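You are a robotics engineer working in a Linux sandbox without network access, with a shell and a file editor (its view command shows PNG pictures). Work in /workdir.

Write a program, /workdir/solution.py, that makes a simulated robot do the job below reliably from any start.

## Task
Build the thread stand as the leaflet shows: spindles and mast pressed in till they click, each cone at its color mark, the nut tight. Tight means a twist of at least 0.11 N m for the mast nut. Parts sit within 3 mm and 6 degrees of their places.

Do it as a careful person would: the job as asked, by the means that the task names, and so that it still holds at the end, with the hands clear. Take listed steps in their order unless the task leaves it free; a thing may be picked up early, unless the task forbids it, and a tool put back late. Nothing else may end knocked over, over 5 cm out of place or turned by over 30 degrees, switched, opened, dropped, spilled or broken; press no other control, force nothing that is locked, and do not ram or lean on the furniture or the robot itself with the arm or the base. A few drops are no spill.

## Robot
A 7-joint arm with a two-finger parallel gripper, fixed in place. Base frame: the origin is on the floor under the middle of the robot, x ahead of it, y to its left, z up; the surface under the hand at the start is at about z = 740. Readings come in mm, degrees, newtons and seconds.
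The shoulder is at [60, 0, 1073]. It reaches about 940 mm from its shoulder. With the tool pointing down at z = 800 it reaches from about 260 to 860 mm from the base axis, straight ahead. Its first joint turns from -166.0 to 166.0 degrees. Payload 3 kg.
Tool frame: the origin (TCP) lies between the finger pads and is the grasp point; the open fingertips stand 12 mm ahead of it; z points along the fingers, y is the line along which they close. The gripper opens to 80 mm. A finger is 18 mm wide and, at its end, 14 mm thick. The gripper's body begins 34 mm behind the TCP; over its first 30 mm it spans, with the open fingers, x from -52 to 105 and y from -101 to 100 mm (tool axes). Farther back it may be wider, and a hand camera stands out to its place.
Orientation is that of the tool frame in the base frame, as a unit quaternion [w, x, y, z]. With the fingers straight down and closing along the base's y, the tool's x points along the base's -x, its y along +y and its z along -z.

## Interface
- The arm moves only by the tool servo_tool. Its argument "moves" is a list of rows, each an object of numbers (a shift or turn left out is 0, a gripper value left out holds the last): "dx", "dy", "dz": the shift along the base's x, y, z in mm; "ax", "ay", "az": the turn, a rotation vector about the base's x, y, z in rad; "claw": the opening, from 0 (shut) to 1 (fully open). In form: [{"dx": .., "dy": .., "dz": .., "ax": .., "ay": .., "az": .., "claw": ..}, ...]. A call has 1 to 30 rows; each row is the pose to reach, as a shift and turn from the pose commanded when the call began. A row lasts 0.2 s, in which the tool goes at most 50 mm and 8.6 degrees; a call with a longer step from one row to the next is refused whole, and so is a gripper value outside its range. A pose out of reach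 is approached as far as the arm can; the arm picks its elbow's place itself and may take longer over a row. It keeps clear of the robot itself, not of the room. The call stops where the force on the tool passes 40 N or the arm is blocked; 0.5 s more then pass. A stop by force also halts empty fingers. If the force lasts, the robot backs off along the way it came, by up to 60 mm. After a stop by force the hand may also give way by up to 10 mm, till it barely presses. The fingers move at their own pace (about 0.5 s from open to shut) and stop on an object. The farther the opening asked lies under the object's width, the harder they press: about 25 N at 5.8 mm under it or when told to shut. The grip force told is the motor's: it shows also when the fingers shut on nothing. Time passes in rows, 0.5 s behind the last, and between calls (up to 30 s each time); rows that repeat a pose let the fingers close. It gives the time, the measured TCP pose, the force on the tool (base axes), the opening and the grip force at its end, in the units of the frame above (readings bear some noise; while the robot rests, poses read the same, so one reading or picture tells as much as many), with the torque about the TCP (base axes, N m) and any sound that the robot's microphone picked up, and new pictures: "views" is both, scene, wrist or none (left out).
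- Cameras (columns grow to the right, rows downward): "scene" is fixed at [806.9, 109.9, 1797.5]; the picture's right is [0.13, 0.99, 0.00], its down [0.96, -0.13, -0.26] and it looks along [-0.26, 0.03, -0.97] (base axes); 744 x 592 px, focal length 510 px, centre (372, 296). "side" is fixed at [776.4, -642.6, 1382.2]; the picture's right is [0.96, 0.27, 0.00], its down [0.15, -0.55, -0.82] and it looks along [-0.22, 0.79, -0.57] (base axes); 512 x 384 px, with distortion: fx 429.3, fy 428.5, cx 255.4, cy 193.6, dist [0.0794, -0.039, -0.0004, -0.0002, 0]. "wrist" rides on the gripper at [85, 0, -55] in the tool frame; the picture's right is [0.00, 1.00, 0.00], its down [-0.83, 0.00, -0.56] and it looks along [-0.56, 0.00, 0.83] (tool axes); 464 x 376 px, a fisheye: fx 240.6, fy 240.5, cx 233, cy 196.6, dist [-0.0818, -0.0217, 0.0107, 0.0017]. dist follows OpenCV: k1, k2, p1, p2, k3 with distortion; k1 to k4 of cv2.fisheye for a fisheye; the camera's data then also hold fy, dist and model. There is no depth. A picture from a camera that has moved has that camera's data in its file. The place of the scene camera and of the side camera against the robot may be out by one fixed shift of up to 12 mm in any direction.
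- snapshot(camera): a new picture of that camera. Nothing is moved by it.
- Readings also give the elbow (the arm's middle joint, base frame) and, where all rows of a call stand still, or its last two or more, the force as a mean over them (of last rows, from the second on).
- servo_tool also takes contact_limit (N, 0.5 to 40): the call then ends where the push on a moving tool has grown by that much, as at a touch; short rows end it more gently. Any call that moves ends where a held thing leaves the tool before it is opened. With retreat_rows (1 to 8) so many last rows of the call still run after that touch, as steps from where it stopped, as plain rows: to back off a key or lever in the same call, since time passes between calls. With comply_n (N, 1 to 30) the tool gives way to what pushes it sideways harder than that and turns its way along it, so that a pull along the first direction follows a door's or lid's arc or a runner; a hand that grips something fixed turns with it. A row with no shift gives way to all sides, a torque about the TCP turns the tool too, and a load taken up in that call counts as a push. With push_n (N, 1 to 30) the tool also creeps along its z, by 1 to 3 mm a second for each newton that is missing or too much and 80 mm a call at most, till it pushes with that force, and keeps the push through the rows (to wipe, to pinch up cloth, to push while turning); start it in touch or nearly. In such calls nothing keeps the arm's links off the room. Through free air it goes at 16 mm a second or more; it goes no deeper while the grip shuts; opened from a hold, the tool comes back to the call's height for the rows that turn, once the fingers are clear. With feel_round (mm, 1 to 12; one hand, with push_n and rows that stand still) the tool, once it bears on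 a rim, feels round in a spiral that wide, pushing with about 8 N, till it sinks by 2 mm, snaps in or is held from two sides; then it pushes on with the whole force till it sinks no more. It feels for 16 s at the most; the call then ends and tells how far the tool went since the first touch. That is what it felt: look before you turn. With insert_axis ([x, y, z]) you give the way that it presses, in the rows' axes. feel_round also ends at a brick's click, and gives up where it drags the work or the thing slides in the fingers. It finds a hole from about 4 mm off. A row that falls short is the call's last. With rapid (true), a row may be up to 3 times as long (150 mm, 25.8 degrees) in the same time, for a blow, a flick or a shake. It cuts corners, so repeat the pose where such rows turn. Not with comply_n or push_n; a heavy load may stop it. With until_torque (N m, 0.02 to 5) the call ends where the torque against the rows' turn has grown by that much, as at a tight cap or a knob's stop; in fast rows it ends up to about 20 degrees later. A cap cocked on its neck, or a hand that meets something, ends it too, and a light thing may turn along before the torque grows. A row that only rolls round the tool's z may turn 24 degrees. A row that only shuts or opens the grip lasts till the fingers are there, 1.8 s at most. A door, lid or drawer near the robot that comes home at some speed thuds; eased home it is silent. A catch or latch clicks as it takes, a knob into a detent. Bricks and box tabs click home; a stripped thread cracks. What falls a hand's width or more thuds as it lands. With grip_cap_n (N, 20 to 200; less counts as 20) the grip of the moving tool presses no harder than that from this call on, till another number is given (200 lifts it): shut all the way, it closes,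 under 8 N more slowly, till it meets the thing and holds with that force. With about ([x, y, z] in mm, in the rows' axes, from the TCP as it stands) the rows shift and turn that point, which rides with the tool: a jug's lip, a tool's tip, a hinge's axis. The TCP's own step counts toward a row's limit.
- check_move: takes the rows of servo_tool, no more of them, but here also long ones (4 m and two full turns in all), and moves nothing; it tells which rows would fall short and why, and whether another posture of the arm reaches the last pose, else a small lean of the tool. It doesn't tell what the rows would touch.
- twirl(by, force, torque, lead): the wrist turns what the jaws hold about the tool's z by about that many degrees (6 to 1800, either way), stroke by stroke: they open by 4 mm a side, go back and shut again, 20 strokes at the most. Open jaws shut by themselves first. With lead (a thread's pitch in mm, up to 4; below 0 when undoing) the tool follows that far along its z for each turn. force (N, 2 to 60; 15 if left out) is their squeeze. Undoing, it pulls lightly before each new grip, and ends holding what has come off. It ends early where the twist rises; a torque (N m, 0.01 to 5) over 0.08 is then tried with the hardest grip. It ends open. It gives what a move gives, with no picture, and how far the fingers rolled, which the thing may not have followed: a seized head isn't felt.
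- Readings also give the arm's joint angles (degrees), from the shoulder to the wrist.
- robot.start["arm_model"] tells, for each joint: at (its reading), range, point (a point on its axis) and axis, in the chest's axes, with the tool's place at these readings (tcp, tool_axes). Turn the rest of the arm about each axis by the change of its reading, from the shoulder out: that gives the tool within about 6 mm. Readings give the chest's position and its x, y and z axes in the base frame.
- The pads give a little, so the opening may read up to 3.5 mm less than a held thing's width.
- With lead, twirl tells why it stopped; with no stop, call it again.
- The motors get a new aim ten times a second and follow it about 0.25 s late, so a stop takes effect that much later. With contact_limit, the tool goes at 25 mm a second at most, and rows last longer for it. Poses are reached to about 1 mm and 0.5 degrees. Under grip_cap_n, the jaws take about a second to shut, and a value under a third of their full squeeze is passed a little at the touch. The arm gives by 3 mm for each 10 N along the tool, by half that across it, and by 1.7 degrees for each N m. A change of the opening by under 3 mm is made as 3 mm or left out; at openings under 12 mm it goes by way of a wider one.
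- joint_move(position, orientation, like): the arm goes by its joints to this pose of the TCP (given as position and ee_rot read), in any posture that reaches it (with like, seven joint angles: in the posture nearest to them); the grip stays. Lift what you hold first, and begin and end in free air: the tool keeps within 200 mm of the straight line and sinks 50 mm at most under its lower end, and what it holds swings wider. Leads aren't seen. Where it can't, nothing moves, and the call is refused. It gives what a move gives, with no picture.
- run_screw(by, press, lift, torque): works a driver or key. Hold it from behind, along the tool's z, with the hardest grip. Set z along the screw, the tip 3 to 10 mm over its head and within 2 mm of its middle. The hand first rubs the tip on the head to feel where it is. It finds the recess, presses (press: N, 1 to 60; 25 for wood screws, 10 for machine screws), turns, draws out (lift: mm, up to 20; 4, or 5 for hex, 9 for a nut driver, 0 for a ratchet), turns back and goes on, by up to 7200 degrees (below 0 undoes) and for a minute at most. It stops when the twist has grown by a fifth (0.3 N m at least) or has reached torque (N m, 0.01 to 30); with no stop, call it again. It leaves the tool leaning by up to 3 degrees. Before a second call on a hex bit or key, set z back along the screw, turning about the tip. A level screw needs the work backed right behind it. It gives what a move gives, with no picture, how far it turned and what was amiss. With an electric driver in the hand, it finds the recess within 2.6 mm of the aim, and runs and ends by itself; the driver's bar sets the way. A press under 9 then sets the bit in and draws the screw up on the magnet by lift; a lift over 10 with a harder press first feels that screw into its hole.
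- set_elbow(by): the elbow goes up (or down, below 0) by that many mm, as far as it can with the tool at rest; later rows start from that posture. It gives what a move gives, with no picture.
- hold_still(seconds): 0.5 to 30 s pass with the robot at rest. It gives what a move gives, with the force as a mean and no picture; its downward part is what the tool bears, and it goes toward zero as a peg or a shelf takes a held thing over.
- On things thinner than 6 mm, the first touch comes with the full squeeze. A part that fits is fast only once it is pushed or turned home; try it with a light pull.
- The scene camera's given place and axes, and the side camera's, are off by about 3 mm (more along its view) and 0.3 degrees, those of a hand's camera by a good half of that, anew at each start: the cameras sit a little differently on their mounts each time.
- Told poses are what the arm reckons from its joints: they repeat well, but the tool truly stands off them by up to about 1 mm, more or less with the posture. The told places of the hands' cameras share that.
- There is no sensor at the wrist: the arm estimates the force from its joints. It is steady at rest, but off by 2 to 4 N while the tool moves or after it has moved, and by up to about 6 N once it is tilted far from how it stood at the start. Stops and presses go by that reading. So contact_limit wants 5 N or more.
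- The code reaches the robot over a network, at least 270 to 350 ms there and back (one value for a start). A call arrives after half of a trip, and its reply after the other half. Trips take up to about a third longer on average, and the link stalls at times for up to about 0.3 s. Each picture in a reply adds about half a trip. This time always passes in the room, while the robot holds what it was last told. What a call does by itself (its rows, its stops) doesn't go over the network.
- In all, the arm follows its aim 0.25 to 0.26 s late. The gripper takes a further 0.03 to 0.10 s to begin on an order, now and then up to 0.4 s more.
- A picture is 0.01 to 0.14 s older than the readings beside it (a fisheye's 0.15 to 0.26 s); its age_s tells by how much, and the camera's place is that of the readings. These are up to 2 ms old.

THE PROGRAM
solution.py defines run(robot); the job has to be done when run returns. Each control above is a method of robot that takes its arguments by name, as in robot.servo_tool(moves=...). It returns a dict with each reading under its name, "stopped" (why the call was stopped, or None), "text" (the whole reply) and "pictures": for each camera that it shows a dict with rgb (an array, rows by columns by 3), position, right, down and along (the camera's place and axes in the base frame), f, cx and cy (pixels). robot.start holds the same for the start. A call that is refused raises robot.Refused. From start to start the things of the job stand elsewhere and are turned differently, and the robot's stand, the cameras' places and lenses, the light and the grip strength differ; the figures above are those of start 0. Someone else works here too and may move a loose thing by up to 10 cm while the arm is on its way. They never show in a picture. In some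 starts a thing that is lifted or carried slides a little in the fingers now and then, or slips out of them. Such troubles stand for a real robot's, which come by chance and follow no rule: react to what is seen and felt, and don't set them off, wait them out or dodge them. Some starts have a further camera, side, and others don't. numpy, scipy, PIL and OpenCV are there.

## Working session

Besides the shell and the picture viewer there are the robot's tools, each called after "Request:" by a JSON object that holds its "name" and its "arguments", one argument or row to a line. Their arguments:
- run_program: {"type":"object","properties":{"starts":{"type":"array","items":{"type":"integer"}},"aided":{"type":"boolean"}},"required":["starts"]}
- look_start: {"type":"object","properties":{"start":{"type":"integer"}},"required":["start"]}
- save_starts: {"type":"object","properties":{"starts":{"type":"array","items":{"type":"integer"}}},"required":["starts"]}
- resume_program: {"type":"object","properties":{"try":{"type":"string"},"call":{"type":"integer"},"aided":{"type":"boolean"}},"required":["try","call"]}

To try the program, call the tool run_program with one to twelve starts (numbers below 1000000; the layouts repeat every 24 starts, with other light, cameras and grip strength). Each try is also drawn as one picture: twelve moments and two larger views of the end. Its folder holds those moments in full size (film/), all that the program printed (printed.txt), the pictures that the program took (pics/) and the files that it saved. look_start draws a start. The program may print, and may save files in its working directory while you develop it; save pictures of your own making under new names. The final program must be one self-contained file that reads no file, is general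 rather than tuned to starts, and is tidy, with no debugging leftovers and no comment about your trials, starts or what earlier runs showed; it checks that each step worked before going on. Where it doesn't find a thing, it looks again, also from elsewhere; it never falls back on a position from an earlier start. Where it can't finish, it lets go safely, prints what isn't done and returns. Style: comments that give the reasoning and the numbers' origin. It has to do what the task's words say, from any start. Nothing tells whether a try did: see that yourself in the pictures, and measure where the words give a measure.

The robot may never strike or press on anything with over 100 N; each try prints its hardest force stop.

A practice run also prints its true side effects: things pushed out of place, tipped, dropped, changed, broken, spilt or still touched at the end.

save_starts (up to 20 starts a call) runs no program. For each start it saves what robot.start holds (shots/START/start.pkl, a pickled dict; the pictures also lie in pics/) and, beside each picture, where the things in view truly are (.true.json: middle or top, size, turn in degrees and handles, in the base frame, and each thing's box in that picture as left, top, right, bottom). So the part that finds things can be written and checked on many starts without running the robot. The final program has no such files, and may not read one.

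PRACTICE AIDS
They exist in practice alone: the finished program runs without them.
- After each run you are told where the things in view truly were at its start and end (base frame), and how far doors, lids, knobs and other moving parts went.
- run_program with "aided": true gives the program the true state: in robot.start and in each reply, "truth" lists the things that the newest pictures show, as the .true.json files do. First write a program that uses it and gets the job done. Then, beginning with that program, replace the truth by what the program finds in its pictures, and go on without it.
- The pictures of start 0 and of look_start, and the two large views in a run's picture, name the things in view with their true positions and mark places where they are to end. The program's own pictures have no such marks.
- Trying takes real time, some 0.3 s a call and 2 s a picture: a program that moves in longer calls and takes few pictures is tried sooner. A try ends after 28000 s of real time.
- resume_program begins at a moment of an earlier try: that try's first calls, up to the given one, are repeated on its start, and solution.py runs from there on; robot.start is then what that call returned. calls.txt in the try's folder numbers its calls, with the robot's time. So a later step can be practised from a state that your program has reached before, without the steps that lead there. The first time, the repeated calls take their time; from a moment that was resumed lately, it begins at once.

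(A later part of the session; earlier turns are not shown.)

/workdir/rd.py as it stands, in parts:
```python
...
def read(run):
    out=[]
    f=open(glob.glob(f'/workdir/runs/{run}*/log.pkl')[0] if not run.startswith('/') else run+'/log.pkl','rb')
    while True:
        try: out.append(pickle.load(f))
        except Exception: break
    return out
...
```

Request:
{"name": "run_program", "arguments": {
  "starts": [213,214,215,216,217,218,219,220,221,222,223,224]
}}

```text
start 213: the program ran to its end; ended at 1031 s after 586 calls; force stops 0; side effects: none; picture: runs/062_start213/film.png
truly, at the start (base frame, mm): foam pad middle [27.0, 429.0, 751.0], turned 124.0 degrees; cone holder middle [-73.0, 605.0, 768.0], turned 37.0 degrees; yellow thread cone middle [683.0, 538.0, 802.0], turned 43.0 degrees; foam pad middle [128.0, 569.0, 753.0], turned 175.0 degrees; cone holder middle [256.0, 479.0, 768.0], turned 29.0 degrees; green thread cone middle [565.0, 667.0, 802.0], turned 0.0 degrees; foam pad middle [156.0, 428.0, 751.0], turned 175.0 degrees; cone holder middle [359.0, 449.0, 768.0], turned 83.0 degrees; red thread cone middle [565.0, 562.0, 802.0], turned 0.0 degrees; foam pad middle [120.0, 645.0, 753.0], turned 34.0 degrees; cone holder middle [486.0, 499.0, 768.0], turned -83.0 degrees; blue thread cone middle [700.0, 642.0, 802.0], turned -13.0 degrees; thread guide bar middle [330.0, 722.0, 765.0], turned 0.0 degrees; spindle middle [-55.0, 712.0, 794.0], turned 0.0 degrees; spindle middle [-15.0, 712.0, 794.0], turned 0.0 degrees; spindle middle [25.0, 712.0, 794.0], turned 0.0 degrees
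truly, at the end (base frame, mm): foam pad middle [368.0, 595.0, 775.0], turned 66.0 degrees; cone holder middle [217.0, 596.0, 799.0], turned -10.0 degrees; yellow thread cone middle [217.0, 596.0, 833.0], turned 73.0 degrees; foam pad middle [292.0, 595.0, 775.0], turned -26.0 degrees; cone holder middle [367.0, 595.0, 799.0], turned 21.0 degrees; green thread cone middle [292.0, 596.0, 833.0], turned 135.0 degrees; foam pad middle [443.0, 595.0, 775.0], turned 118.0 degrees; cone holder middle [292.0, 595.0, 799.0], turned 84.0 degrees; red thread cone middle [367.0, 596.0, 833.0], turned 15.0 degrees; foam pad middle [218.0, 595.0, 775.0], turned 63.0 degrees; cone holder middle [443.0, 595.0, 799.0], turned -96.0 degrees; blue thread cone middle [442.0, 596.0, 833.0], turned 62.0 degrees; thread guide bar middle [331.0, 641.0, 975.0], turned 0.0 degrees; spindle middle [443.0, 595.0, 800.0], turned -47.0 degrees; spindle middle [368.0, 595.0, 800.0], turned -32.0 degrees; spindle middle [293.0, 595.0, 800.0], turned -32.0 degrees
foam pad: it slipped out of the fingers
The thread stand is built.

start 214: the program ran to its end; ended at 1069 s after 619 calls; force stops 0; side effects: none; picture: runs/062_start214/film.png
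truly, at the start (base frame, mm): foam pad middle [471.0, 556.0, 750.0], turned -1.0 degrees; cone holder middle [214.0, 397.0, 768.0], turned 158.0 degrees; yellow thread cone middle [794.0, -159.0, 802.0], turned -32.0 degrees; foam pad middle [416.0, 429.0, 753.0], turned 172.0 degrees; cone holder middle [391.0, 210.0, 768.0], turned 6.0 degrees; green thread cone middle [800.0, 72.0, 802.0], turned -45.0 degrees; foam pad middle [266.0, 339.0, 753.0], turned 118.0 degrees; cone holder middle [273.0, 208.0, 754.0], turned 136.0 degrees; red thread cone middle [726.0, -2.0, 802.0], turned -45.0 degrees; foam pad middle [405.0, 325.0, 753.0], turned -140.0 degrees; cone holder middle [569.0, 69.0, 768.0], turned -164.0 degrees; blue thread cone middle [896.0, -39.0, 802.0], turned -131.0 degrees; thread guide bar middle [673.0, 277.0, 765.0], turned -45.0 degrees; spindle middle [394.0, 542.0, 794.0], turned -45.0 degrees; spindle middle [422.0, 514.0, 794.0], turned -45.0 degrees; spindle middle [450.0, 486.0, 794.0], turned -45.0 degrees
truly, at the end (base frame, mm): foam pad middle [663.0, 108.0, 775.0], turned -6.0 degrees; cone holder middle [610.0, 161.0, 799.0], turned 99.0 degrees; yellow thread cone middle [504.0, 267.0, 833.0], turned 13.0 degrees; foam pad middle [610.0, 161.0, 775.0], turned 127.0 degrees; cone holder middle [504.0, 266.0, 799.0], turned -9.0 degrees; green thread cone middle [557.0, 214.0, 833.0], turned 0.0 degrees; foam pad middle [504.0, 268.0, 775.0], turned 64.0 degrees; cone holder middle [663.0, 108.0, 799.0], turned 112.0 degrees; red thread cone middle [610.0, 162.0, 833.0], turned -30.0 degrees; foam pad middle [557.0, 214.0, 775.0], turned -156.0 degrees; cone holder middle [558.0, 214.0, 799.0], turned 180.0 degrees;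 blue thread cone middle [663.0, 108.0, 833.0], turned -86.0 degrees; thread guide bar middle [617.0, 220.0, 975.0], turned -45.0 degrees; spindle middle [557.0, 214.0, 800.0], turned -90.0 degrees; spindle middle [610.0, 161.0, 800.0], turned -89.0 degrees; spindle middle [504.0, 267.0, 800.0], turned -60.0 degrees
foam pad: it isn't where it was last seen
The thread stand is built.

start 215: the program ran to its end; ended at 1013 s after 561 calls; force stops 0; side effects: none; picture: runs/062_start215/film.png
truly, at the start (base frame, mm): foam pad middle [339.0, 367.0, 753.0], turned 12.0 degrees; cone holder middle [390.0, 101.0, 768.0], turned 89.0 degrees; yellow thread cone middle [833.0, -136.0, 802.0], turned -124.0 degrees; foam pad middle [384.0, 194.0, 753.0], turned -154.0 degrees; cone holder middle [602.0, -153.0, 759.0], turned -87.0 degrees; green thread cone middle [800.0, 1.0, 802.0], turned -45.0 degrees; foam pad middle [441.0, 509.0, 750.0], turned -109.0 degrees; cone holder middle [469.0, 19.0, 768.0], turned -56.0 degrees; red thread cone middle [726.0, -73.0, 802.0], turned -45.0 degrees; foam pad middle [318.0, 247.0, 753.0], turned -123.0 degrees; cone holder middle [549.0, -36.0, 768.0], turned 58.0 degrees; blue thread cone middle [910.0, -52.0, 802.0], turned -127.0 degrees; thread guide bar middle [673.0, 206.0, 765.0], turned -45.0 degrees; spindle middle [394.0, 472.0, 794.0], turned -45.0 degrees; spindle middle [422.0, 443.0, 794.0], turned -45.0 degrees; spindle middle [450.0, 415.0, 794.0], turned -45.0 degrees
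truly, at the end (base frame, mm): foam pad middle [557.0, 144.0, 775.0], turned -4.0 degrees; cone holder middle [557.0, 144.0, 799.0], turned 89.0 degrees; yellow thread cone middle [504.0, 197.0, 833.0], turned -94.0 degrees; foam pad middle [610.0, 90.0, 775.0], turned 176.0 degrees; cone holder middle [610.0, 90.0, 799.0], turned -57.0 degrees; green thread cone middle [556.0, 144.0, 833.0], turned 15.0 degrees; foam pad middle [663.0, 38.0, 775.0], turned -156.0 degrees; cone holder middle [504.0, 196.0, 799.0], turned -56.0 degrees; red thread cone middle [611.0, 90.0, 833.0], turned -29.0 degrees; foam pad middle [504.0, 197.0, 775.0], turned -127.0 degrees; cone holder middle [663.0, 37.0, 799.0], turned 69.0 degrees; blue thread cone middle [664.0, 37.0, 833.0], turned -52.0 degrees; thread guide bar middle [616.0, 148.0, 975.0], turned -45.0 degrees; spindle middle [610.0, 90.0, 800.0], turned -89.0 degrees; spindle middle [663.0, 37.0, 800.0], turned -104.0 degrees; spindle middle [557.0, 143.0, 800.0], turned -76.0 degrees
The thread stand is built.

start 216: the program ran to its end; ended at 1223 s after 725 calls; force stops 0; side effects: none; picture: runs/062_start216/film.png
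truly, at the start (base frame, mm): foam pad middle [370.0, 483.0, 753.0], turned -49.0 degrees; cone holder middle [379.0, 215.0, 768.0], turned 179.0 degrees; yellow thread cone middle [806.0, -137.0, 802.0], turned -66.0 degrees; foam pad middle [467.0, 351.0, 753.0], turned 126.0 degrees; cone holder middle [283.0, 195.0, 754.0], turned -44.0 degrees; green thread cone middle [800.0, 72.0, 802.0], turned -45.0 degrees; foam pad middle [272.0, 445.0, 753.0], turned -148.0 degrees; cone holder middle [439.0, 132.0, 768.0], turned 9.0 degrees; red thread cone middle [726.0, -2.0, 802.0], turned -45.0 degrees; foam pad middle [339.0, 378.0, 753.0], turned -155.0 degrees; cone holder middle [613.0, 12.0, 768.0], turned -10.0 degrees; blue thread cone middle [923.0, 51.0, 802.0], turned 125.0 degrees; thread guide bar middle [673.0, 277.0, 765.0], turned -45.0 degrees; spindle middle [394.0, 542.0, 794.0], turned -45.0 degrees; spindle middle [422.0, 514.0, 794.0], turned -45.0 degrees; spindle middle [450.0, 486.0, 794.0], turned -45.0 degrees
truly, at the end (base frame, mm): foam pad middle [610.0, 161.0, 775.0], turned -95.0 degrees; cone holder middle [557.0, 215.0, 799.0], turned 163.0 degrees; yellow thread cone middle [503.0, 268.0, 833.0], turned -18.0 degrees; foam pad middle [662.0, 108.0, 775.0], turned -36.0 degrees; cone holder middle [663.0, 108.0, 799.0], turned -67.0 degrees; green thread cone middle [557.0, 214.0, 833.0], turned -14.0 degrees; foam pad middle [504.0, 266.0, 775.0], turned 140.0 degrees; cone holder middle [504.0, 267.0, 799.0], turned -5.0 degrees; red thread cone middle [610.0, 161.0, 833.0], turned -30.0 degrees; foam pad middle [557.0, 214.0, 775.0], turned 17.0 degrees; cone holder middle [610.0, 161.0, 799.0], turned -23.0 degrees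; blue thread cone middle [663.0, 109.0, 833.0], turned -160.0 degrees; thread guide bar middle [616.0, 220.0, 975.0], turned -45.0 degrees; spindle middle [557.0, 214.0, 800.0], turned -73.0 degrees; spindle middle [610.0, 161.0, 800.0], turned -89.0 degrees; spindle middle [663.0, 108.0, 800.0], turned -87.0 degrees
spindle: it slipped out of the fingers
foam pad: it slipped out of the fingers
foam pad: it isn't where it was last seen
foam pad: it slipped out of the fingers
yellow cone: it slipped out of the fingers
The thread stand is built.

start 217: the program ran to its end; ended at 1199 s after 691 calls; force stops 0; side effects: none; picture: runs/062_start217/film.png
truly, at the start (base frame, mm): foam pad middle [34.0, 619.0, 751.0], turned 0.0 degrees; cone holder middle [407.0, 235.0, 754.0], turned -159.0 degrees; yellow thread cone middle [771.0, 344.0, 802.0], turned -24.0 degrees; foam pad middle [128.0, 507.0, 753.0], turned 100.0 degrees; cone holder middle [619.0, 269.0, 763.0], turned -27.0 degrees; green thread cone middle [615.0, 517.0, 802.0], turned 0.0 degrees; foam pad middle [35.0, 339.0, 753.0], turned 109.0 degrees; cone holder middle [312.0, 306.0, 768.0], turned 77.0 degrees; red thread cone middle [615.0, 412.0, 802.0], turned 0.0 degrees; foam pad middle [156.0, 387.0, 753.0], turned 39.0 degrees; cone holder middle [547.0, 318.0, 768.0], turned 34.0 degrees; blue thread cone middle [775.0, 545.0, 802.0], turned -118.0 degrees; thread guide bar middle [380.0, 572.0, 765.0], turned 0.0 degrees; spindle middle [-5.0, 562.0, 794.0], turned 0.0 degrees; spindle middle [35.0, 562.0, 794.0], turned 0.0 degrees; spindle middle [75.0, 562.0, 794.0], turned 0.0 degrees
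truly, at the end (base frame, mm): foam pad middle [417.0, 444.0, 775.0], turned -27.0 degrees; cone holder middle [493.0, 445.0, 799.0], turned -43.0 degrees; yellow thread cone middle [267.0, 445.0, 833.0], turned 6.0 degrees; foam pad middle [492.0, 444.0, 775.0], turned 177.0 degrees; cone holder middle [417.0, 445.0, 799.0], turned 32.0 degrees; green thread cone middle [342.0, 445.0, 833.0], turned 60.0 degrees; foam pad middle [267.0, 445.0, 775.0], turned -81.0 degrees; cone holder middle [343.0, 444.0, 799.0], turned 92.0 degrees; red thread cone middle [417.0, 445.0, 833.0], turned 15.0 degrees; foam pad middle [343.0, 446.0, 775.0], turned 24.0 degrees; cone holder middle [268.0, 445.0, 799.0], turned 65.0 degrees; blue thread cone middle [492.0, 444.0, 833.0], turned -28.0 degrees; thread guide bar middle [380.0, 490.0, 975.0], turned -180.0 degrees; spindle middle [493.0, 445.0, 800.0], turned -48.0 degrees; spindle middle [418.0, 445.0, 800.0], turned -47.0 degrees; spindle middle [343.0, 445.0, 800.0], turned -32.0 degrees
foam pad: it did not go on
foam pad: it slipped out of the fingers
foam pad: it was pushed out of a tight place
The thread stand is built.

start 218: the program ran to its end; ended at 1093 s after 613 calls; force stops 0; side effects: none; picture: runs/062_start218/film.png
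truly, at the start (base frame, mm): foam pad middle [291.0, 610.0, 753.0], turned -45.0 degrees; cone holder middle [328.0, 341.0, 768.0], turned -68.0 degrees; yellow thread cone middle [745.0, 62.0, 802.0], turned 164.0 degrees; foam pad middle [379.0, 516.0, 753.0], turned 96.0 degrees; cone holder middle [212.0, 479.0, 768.0], turned -73.0 degrees; green thread cone middle [730.0, 214.0, 802.0], turned -45.0 degrees; foam pad middle [138.0, 536.0, 753.0], turned 101.0 degrees; cone holder middle [332.0, 220.0, 754.0], turned 139.0 degrees; red thread cone middle [655.0, 139.0, 802.0], turned -45.0 degrees; foam pad middle [278.0, 411.0, 753.0], turned -104.0 degrees; cone holder middle [585.0, 115.0, 768.0], turned 10.0 degrees; blue thread cone middle [858.0, 129.0, 802.0], turned 15.0 degrees; thread guide bar middle [602.0, 419.0, 765.0], turned -45.0 degrees; spindle middle [323.0, 684.0, 794.0], turned -45.0 degrees; spindle middle [351.0, 655.0, 794.0], turned -45.0 degrees; spindle middle [380.0, 627.0, 794.0], turned -45.0 degrees
truly, at the end (base frame, mm): foam pad middle [487.0, 355.0, 775.0], turned -29.0 degrees; cone holder middle [434.0, 408.0, 799.0], turned -23.0 degrees; yellow thread cone middle [433.0, 409.0, 833.0], turned -151.0 degrees; foam pad middle [539.0, 302.0, 775.0], turned 126.0 degrees; cone holder middle [486.0, 356.0, 799.0], turned -102.0 degrees; green thread cone middle [486.0, 355.0, 833.0], turned -15.0 degrees; foam pad middle [593.0, 249.0, 775.0], turned -32.0 degrees; cone holder middle [592.0, 250.0, 799.0], turned 71.0 degrees; red thread cone middle [539.0, 302.0, 833.0], turned -29.0 degrees; foam pad middle [433.0, 409.0, 775.0], turned -126.0 degrees; cone holder middle [540.0, 303.0, 799.0], turned 40.0 degrees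; blue thread cone middle [593.0, 250.0, 833.0], turned 31.0 degrees; thread guide bar middle [546.0, 362.0, 975.0], turned -45.0 degrees; spindle middle [592.0, 249.0, 800.0], turned -91.0 degrees; spindle middle [433.0, 408.0, 800.0], turned -61.0 degrees; spindle middle [486.0, 355.0, 800.0], turned -76.0 degrees
foam pad: it did not go on
The thread stand is built.

start 219: the program ran to its end; ended at 1071 s after 609 calls; force stops 0; side effects: none; picture: runs/062_start219/film.png
truly, at the start (base frame, mm): foam pad middle [316.0, 358.0, 753.0], turned 144.0 degrees; cone holder middle [435.0, 118.0, 768.0], turned 120.0 degrees; yellow thread cone middle [848.0, -98.0, 802.0], turned -176.0 degrees; foam pad middle [424.0, 431.0, 753.0], turned -36.0 degrees; cone holder middle [513.0, -35.0, 754.0], turned -42.0 degrees; green thread cone middle [800.0, 72.0, 802.0], turned -45.0 degrees; foam pad middle [217.0, 404.0, 753.0], turned 116.0 degrees; cone holder middle [288.0, 264.0, 768.0], turned 178.0 degrees; red thread cone middle [726.0, -2.0, 802.0], turned -45.0 degrees; foam pad middle [404.0, 325.0, 753.0], turned 74.0 degrees; cone holder middle [579.0, 57.0, 768.0], turned -7.0 degrees; blue thread cone middle [922.0, -1.0, 802.0], turned 24.0 degrees; thread guide bar middle [673.0, 277.0, 765.0], turned -45.0 degrees; spindle middle [394.0, 542.0, 794.0], turned -45.0 degrees; spindle middle [422.0, 514.0, 794.0], turned -45.0 degrees; spindle middle [450.0, 486.0, 794.0], turned -45.0 degrees
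truly, at the end (base frame, mm): foam pad middle [557.0, 214.0, 775.0], turned 107.0 degrees; cone holder middle [557.0, 214.0, 799.0], turned 135.0 degrees; yellow thread cone middle [503.0, 268.0, 833.0], turned -146.0 degrees; foam pad middle [504.0, 267.0, 775.0], turned -78.0 degrees; cone holder middle [662.0, 108.0, 799.0], turned 156.0 degrees; green thread cone middle [556.0, 214.0, 833.0], turned 0.0 degrees; foam pad middle [662.0, 107.0, 775.0], turned 93.0 degrees; cone holder middle [503.0, 267.0, 799.0], turned 163.0 degrees; red thread cone middle [609.0, 161.0, 833.0], turned -30.0 degrees; foam pad middle [609.0, 161.0, 775.0], turned 42.0 degrees; cone holder middle [609.0, 161.0, 799.0], turned 8.0 degrees; blue thread cone middle [663.0, 108.0, 833.0], turned 98.0 degrees; thread guide bar middle [616.0, 219.0, 975.0], turned -45.0 degrees; spindle middle [557.0, 214.0, 800.0], turned -88.0 degrees; spindle middle [610.0, 161.0, 800.0], turned -88.0 degrees; spindle middle [663.0, 108.0, 800.0], turned -88.0 degrees
foam pad: it isn't where it was last seen
The thread stand is built.

start 220: the program ran to its end; ended at 1061 s after 598 calls; force stops 0; side effects: none; picture: runs/062_start220/film.png
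truly, at the start (base frame, mm): foam pad middle [292.0, 342.0, 753.0], turned 52.0 degrees; cone holder middle [503.0, 132.0, 768.0], turned -145.0 degrees; yellow thread cone middle [879.0, -66.0, 802.0], turned 79.0 degrees; foam pad middle [504.0, 391.0, 753.0], turned 61.0 degrees; cone holder middle [362.0, 269.0, 768.0], turned -147.0 degrees; green thread cone middle [836.0, 107.0, 802.0], turned -45.0 degrees; foam pad middle [359.0, 410.0, 753.0], turned 21.0 degrees; cone holder middle [406.0, 228.0, 768.0], turned 20.0 degrees; red thread cone middle [762.0, 33.0, 802.0], turned -45.0 degrees; foam pad middle [457.0, 481.0, 753.0], turned -114.0 degrees; cone holder middle [627.0, 32.0, 768.0], turned -94.0 degrees; blue thread cone middle [924.0, 5.0, 802.0], turned -125.0 degrees; thread guide bar middle [709.0, 313.0, 765.0], turned -45.0 degrees; spindle middle [429.0, 578.0, 794.0], turned -45.0 degrees; spindle middle [458.0, 549.0, 794.0], turned -45.0 degrees; spindle middle [486.0, 521.0, 794.0], turned -45.0 degrees
truly, at the end (base frame, mm): foam pad middle [645.0, 196.0, 775.0], turned -24.0 degrees; cone holder middle [593.0, 249.0, 799.0], turned -146.0 degrees; yellow thread cone middle [539.0, 303.0, 833.0], turned 110.0 degrees; foam pad middle [699.0, 143.0, 775.0], turned -126.0 degrees; cone holder middle [699.0, 144.0, 799.0], turned -178.0 degrees; green thread cone middle [593.0, 249.0, 833.0], turned -74.0 degrees; foam pad middle [539.0, 301.0, 775.0], turned 126.0 degrees; cone holder middle [646.0, 197.0, 799.0], turned 22.0 degrees; red thread cone middle [646.0, 196.0, 833.0], turned 61.0 degrees; foam pad middle [592.0, 249.0, 775.0], turned -159.0 degrees; cone holder middle [539.0, 302.0, 799.0], turned -95.0 degrees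; blue thread cone middle [699.0, 145.0, 833.0], turned -50.0 degrees; thread guide bar middle [652.0, 255.0, 975.0], turned 135.0 degrees; spindle middle [645.0, 196.0, 800.0], turned -88.0 degrees; spindle middle [592.0, 249.0, 800.0], turned -74.0 degrees; spindle middle [698.0, 143.0, 800.0], turned -89.0 degrees
foam pad: it slipped out of the fingers
foam pad: it slipped out of the fingers
The thread stand is built.

start 221: the program ran to its end; ended at 1041 s after 582 calls; force stops 0; side effects: none; picture: runs/062_start221/film.png
truly, at the start (base frame, mm): foam pad middle [351.0, 426.0, 753.0], turned 173.0 degrees; cone holder middle [435.0, -27.0, 754.0], turned 145.0 degrees; yellow thread cone middle [823.0, -204.0, 802.0], turned -175.0 degrees; foam pad middle [509.0, 436.0, 751.0], turned -120.0 degrees; cone holder middle [310.0, 140.0, 759.0], turned -33.0 degrees; green thread cone middle [800.0, 1.0, 802.0], turned -45.0 degrees; foam pad middle [295.0, 309.0, 753.0], turned 5.0 degrees; cone holder middle [265.0, 189.0, 759.0], turned 91.0 degrees; red thread cone middle [726.0, -73.0, 802.0], turned -45.0 degrees; foam pad middle [371.0, 189.0, 753.0], turned 97.0 degrees; cone holder middle [578.0, -37.0, 768.0], turned -45.0 degrees; blue thread cone middle [928.0, -68.0, 802.0], turned -177.0 degrees; thread guide bar middle [673.0, 206.0, 765.0], turned -45.0 degrees; spindle middle [394.0, 472.0, 794.0], turned -45.0 degrees; spindle middle [422.0, 443.0, 794.0], turned -45.0 degrees; spindle middle [450.0, 415.0, 794.0], turned -45.0 degrees
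truly, at the end (base frame, mm): foam pad middle [610.0, 90.0, 775.0], turned 110.0 degrees; cone holder middle [663.0, 38.0, 799.0], turned -113.0 degrees; yellow thread cone middle [504.0, 197.0, 833.0], turned -145.0 degrees; foam pad middle [663.0, 37.0, 775.0], turned -159.0 degrees; cone holder middle [556.0, 143.0, 799.0], turned -33.0 degrees; green thread cone middle [555.0, 143.0, 833.0], turned 16.0 degrees; foam pad middle [503.0, 196.0, 775.0], turned 6.0 degrees; cone holder middle [610.0, 90.0, 799.0], turned 62.0 degrees; red thread cone middle [609.0, 91.0, 833.0], turned -30.0 degrees; foam pad middle [557.0, 143.0, 775.0], turned 126.0 degrees; cone holder middle [504.0, 196.0, 799.0], turned -30.0 degrees; blue thread cone middle [662.0, 37.0, 833.0], turned -116.0 degrees; thread guide bar middle [616.0, 148.0, 975.0], turned -45.0 degrees; spindle middle [610.0, 90.0, 800.0], turned -89.0 degrees; spindle middle [663.0, 37.0, 800.0], turned -103.0 degrees; spindle middle [504.0, 196.0, 800.0], turned -75.0 degrees
The thread stand is built.

start 222: the program ran to its end; ended at 1150 s after 650 calls; force stops 0; side effects: none; picture: runs/062_start222/film.png
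truly, at the start (base frame, mm): foam pad middle [22.0, 529.0, 753.0], turned 124.0 degrees; cone holder middle [94.0, 470.0, 763.0], turned 125.0 degrees; yellow thread cone middle [674.0, 542.0, 802.0], turned 28.0 degrees; foam pad middle [-14.0, 628.0, 753.0], turned -129.0 degrees; cone holder middle [160.0, 436.0, 754.0], turned 14.0 degrees; green thread cone middle [515.0, 717.0, 802.0], turned 0.0 degrees; foam pad middle [-131.0, 651.0, 753.0], turned -75.0 degrees; cone holder middle [383.0, 499.0, 768.0], turned -72.0 degrees; red thread cone middle [515.0, 612.0, 802.0], turned 0.0 degrees; foam pad middle [67.0, 618.0, 753.0], turned 95.0 degrees; cone holder middle [451.0, 551.0, 768.0], turned 12.0 degrees; blue thread cone middle [647.0, 654.0, 802.0], turned 165.0 degrees; thread guide bar middle [280.0, 772.0, 765.0], turned 0.0 degrees; spindle middle [-105.0, 762.0, 794.0], turned 0.0 degrees; spindle middle [-65.0, 762.0, 794.0], turned 0.0 degrees; spindle middle [-25.0, 762.0, 794.0], turned 0.0 degrees
truly, at the end (base frame, mm): foam pad middle [169.0, 645.0, 775.0], turned 80.0 degrees; cone holder middle [318.0, 645.0, 799.0], turned 110.0 degrees; yellow thread cone middle [167.0, 645.0, 833.0], turned 73.0 degrees; foam pad middle [318.0, 645.0, 775.0], turned -153.0 degrees; cone holder middle [393.0, 646.0, 799.0], turned -167.0 degrees; green thread cone middle [242.0, 644.0, 833.0], turned 136.0 degrees; foam pad middle [393.0, 645.0, 775.0], turned -117.0 degrees; cone holder middle [167.0, 645.0, 799.0], turned -56.0 degrees; red thread cone middle [317.0, 645.0, 833.0], turned 1.0 degrees; foam pad middle [243.0, 645.0, 775.0], turned 77.0 degrees; cone holder middle [242.0, 645.0, 799.0], turned -18.0 degrees; blue thread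 cone middle [392.0, 646.0, 833.0], turned -134.0 degrees; thread guide bar middle [281.0, 691.0, 975.0], turned -180.0 degrees; spindle middle [168.0, 645.0, 800.0], turned -28.0 degrees; spindle middle [243.0, 645.0, 800.0], turned -28.0 degrees; spindle middle [318.0, 645.0, 800.0], turned -28.0 degrees
lower mast: it slipped out of the fingers
nut: it slipped out of the fingers
The thread stand is built.

start 223: the program ran to its end; ended at 1190 s after 656 calls; force stops 0; side effects: none; picture: runs/062_start223/film.png
truly, at the start (base frame, mm): foam pad middle [34.0, 670.0, 750.0], turned 71.0 degrees; cone holder middle [106.0, 354.0, 768.0], turned -40.0 degrees; yellow thread cone middle [715.0, 462.0, 802.0], turned 0.0 degrees; foam pad middle [136.0, 540.0, 753.0], turned -33.0 degrees; cone holder middle [538.0, 343.0, 768.0], turned 83.0 degrees; green thread cone middle [615.0, 567.0, 802.0], turned 0.0 degrees; foam pad middle [29.0, 416.0, 753.0], turned 142.0 degrees; cone holder middle [290.0, 319.0, 763.0], turned 26.0 degrees; red thread cone middle [615.0, 462.0, 802.0], turned 0.0 degrees; foam pad middle [316.0, 397.0, 753.0], turned 77.0 degrees; cone holder middle [706.0, 379.0, 768.0], turned 60.0 degrees; blue thread cone middle [744.0, 578.0, 802.0], turned -121.0 degrees; thread guide bar middle [380.0, 622.0, 765.0], turned 0.0 degrees; spindle middle [-5.0, 612.0, 794.0], turned 0.0 degrees; spindle middle [35.0, 612.0, 794.0], turned 0.0 degrees; spindle middle [75.0, 612.0, 794.0], turned 0.0 degrees
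truly, at the end (base frame, mm): foam pad middle [418.0, 495.0, 775.0], turned 45.0 degrees; cone holder middle [268.0, 495.0, 799.0], turned -69.0 degrees; yellow thread cone middle [268.0, 496.0, 833.0], turned 26.0 degrees; foam pad middle [493.0, 496.0, 775.0], turned -97.0 degrees; cone holder middle [343.0, 495.0, 799.0], turned 128.0 degrees; green thread cone middle [343.0, 495.0, 833.0], turned 45.0 degrees; foam pad middle [268.0, 496.0, 775.0], turned 81.0 degrees; cone holder middle [418.0, 495.0, 799.0], turned 71.0 degrees; red thread cone middle [417.0, 494.0, 833.0], turned 16.0 degrees; foam pad middle [343.0, 495.0, 775.0], turned 61.0 degrees; cone holder middle [493.0, 495.0, 799.0], turned 107.0 degrees; blue thread cone middle [492.0, 496.0, 833.0], turned -46.0 degrees; thread guide bar middle [381.0, 542.0, 975.0], turned -180.0 degrees; spindle middle [493.0, 495.0, 800.0], turned -47.0 degrees; spindle middle [268.0, 495.0, 800.0], turned 85.0 degrees; spindle middle [418.0, 495.0, 800.0], turned 1.0 degrees
spindle: it slipped out of the fingers
spindle: it has not clicked yet and needs a new hold from above
cone holder: it isn't where it was last seen
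The thread stand is built.

start 224: the program ran to its end; ended at 985 s after 558 calls; force stops 0; side effects: none; picture: runs/062_start224/film.png
truly, at the start (base frame, mm): foam pad middle [233.0, 590.0, 753.0], turned -69.0 degrees; cone holder middle [285.0, 356.0, 768.0], turned -155.0 degrees; yellow thread cone middle [769.0, 111.0, 802.0], turned -136.0 degrees; foam pad middle [310.0, 508.0, 753.0], turned -16.0 degrees; cone holder middle [171.0, 502.0, 768.0], turned 30.0 degrees; green thread cone middle [730.0, 214.0, 802.0], turned -45.0 degrees; foam pad middle [183.0, 410.0, 750.0], turned -14.0 degrees; cone holder middle [404.0, 274.0, 768.0], turned -50.0 degrees; red thread cone middle [655.0, 139.0, 802.0], turned -45.0 degrees; foam pad middle [237.0, 477.0, 753.0], turned 46.0 degrees; cone holder middle [550.0, 106.0, 768.0], turned 146.0 degrees; blue thread cone middle [856.0, 185.0, 802.0], turned -174.0 degrees; thread guide bar middle [602.0, 419.0, 765.0], turned -45.0 degrees; spindle middle [323.0, 684.0, 794.0], turned -45.0 degrees; spindle middle [351.0, 655.0, 794.0], turned -45.0 degrees; spindle middle [380.0, 627.0, 794.0], turned -45.0 degrees
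truly, at the end (base frame, mm): foam pad middle [539.0, 302.0, 775.0], turned -147.0 degrees; cone holder middle [539.0, 303.0, 799.0], turned -171.0 degrees; yellow thread cone middle [433.0, 410.0, 833.0], turned -106.0 degrees; foam pad middle [434.0, 408.0, 775.0], turned -15.0 degrees; cone holder middle [486.0, 355.0, 799.0], turned 0.0 degrees; green thread cone middle [486.0, 356.0, 833.0], turned -15.0 degrees; foam pad middle [591.0, 249.0, 775.0], turned -60.0 degrees; cone holder middle [433.0, 409.0, 799.0], turned 12.0 degrees; red thread cone middle [538.0, 303.0, 833.0], turned -30.0 degrees; foam pad middle [486.0, 356.0, 775.0], turned 21.0 degrees; cone holder middle [592.0, 249.0, 799.0], turned 131.0 degrees; blue thread cone middle [592.0, 250.0, 833.0], turned -144.0 degrees; thread guide bar middle [545.0, 362.0, 975.0], turned -45.0 degrees; spindle middle [539.0, 302.0, 800.0], turned -89.0 degrees; spindle middle [486.0, 355.0, 800.0], turned -74.0 degrees; spindle middle [592.0, 249.0, 800.0], turned -89.0 degrees
The thread stand is built.
```

```bash
cd /workdir && cmp solution.py final_062.py && echo same && wc -l solution.py && python3 -c "import ast;ast.parse(open('solution.py').read());print('parses')" && grep -nE "open\(|pickle|imwrite|\.save\(|truth|np\.load" solution.py | head; ls runs | tail -14; tail -5 runs/062_start222/printed.txt
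```

```text
same
2938 solution.py
parses
061_start197
061_start204
062_start213
062_start214
062_start215
062_start216
062_start217
062_start218
062_start219
062_start220
062_start221
062_start222
062_start223
062_start224
lower mast: it slipped out of the fingers
nut: it slipped out of the fingers
The thread stand is built.
```

View /workdir/runs/062_start222/film.png

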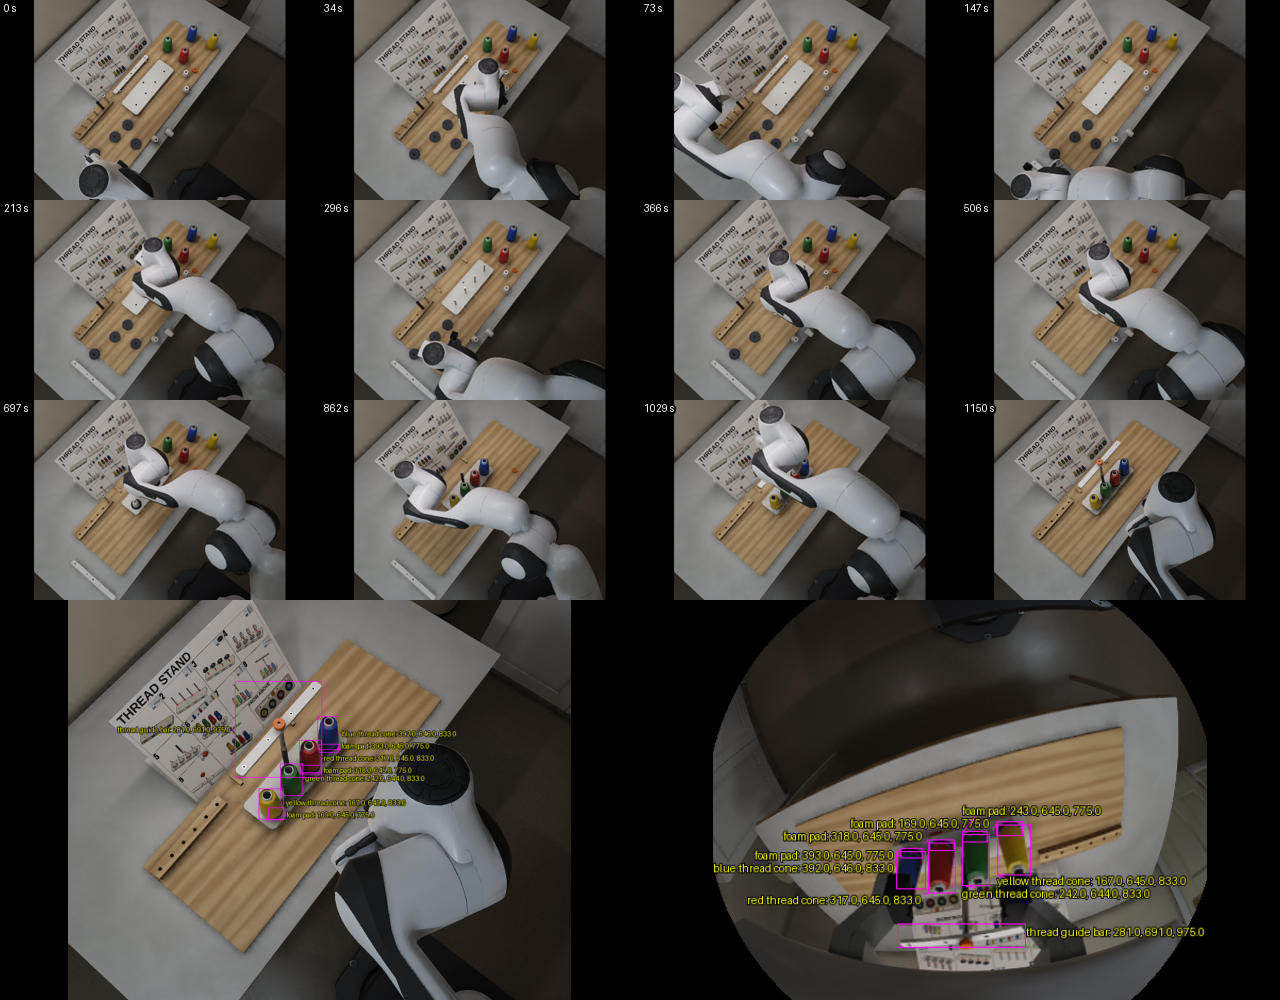

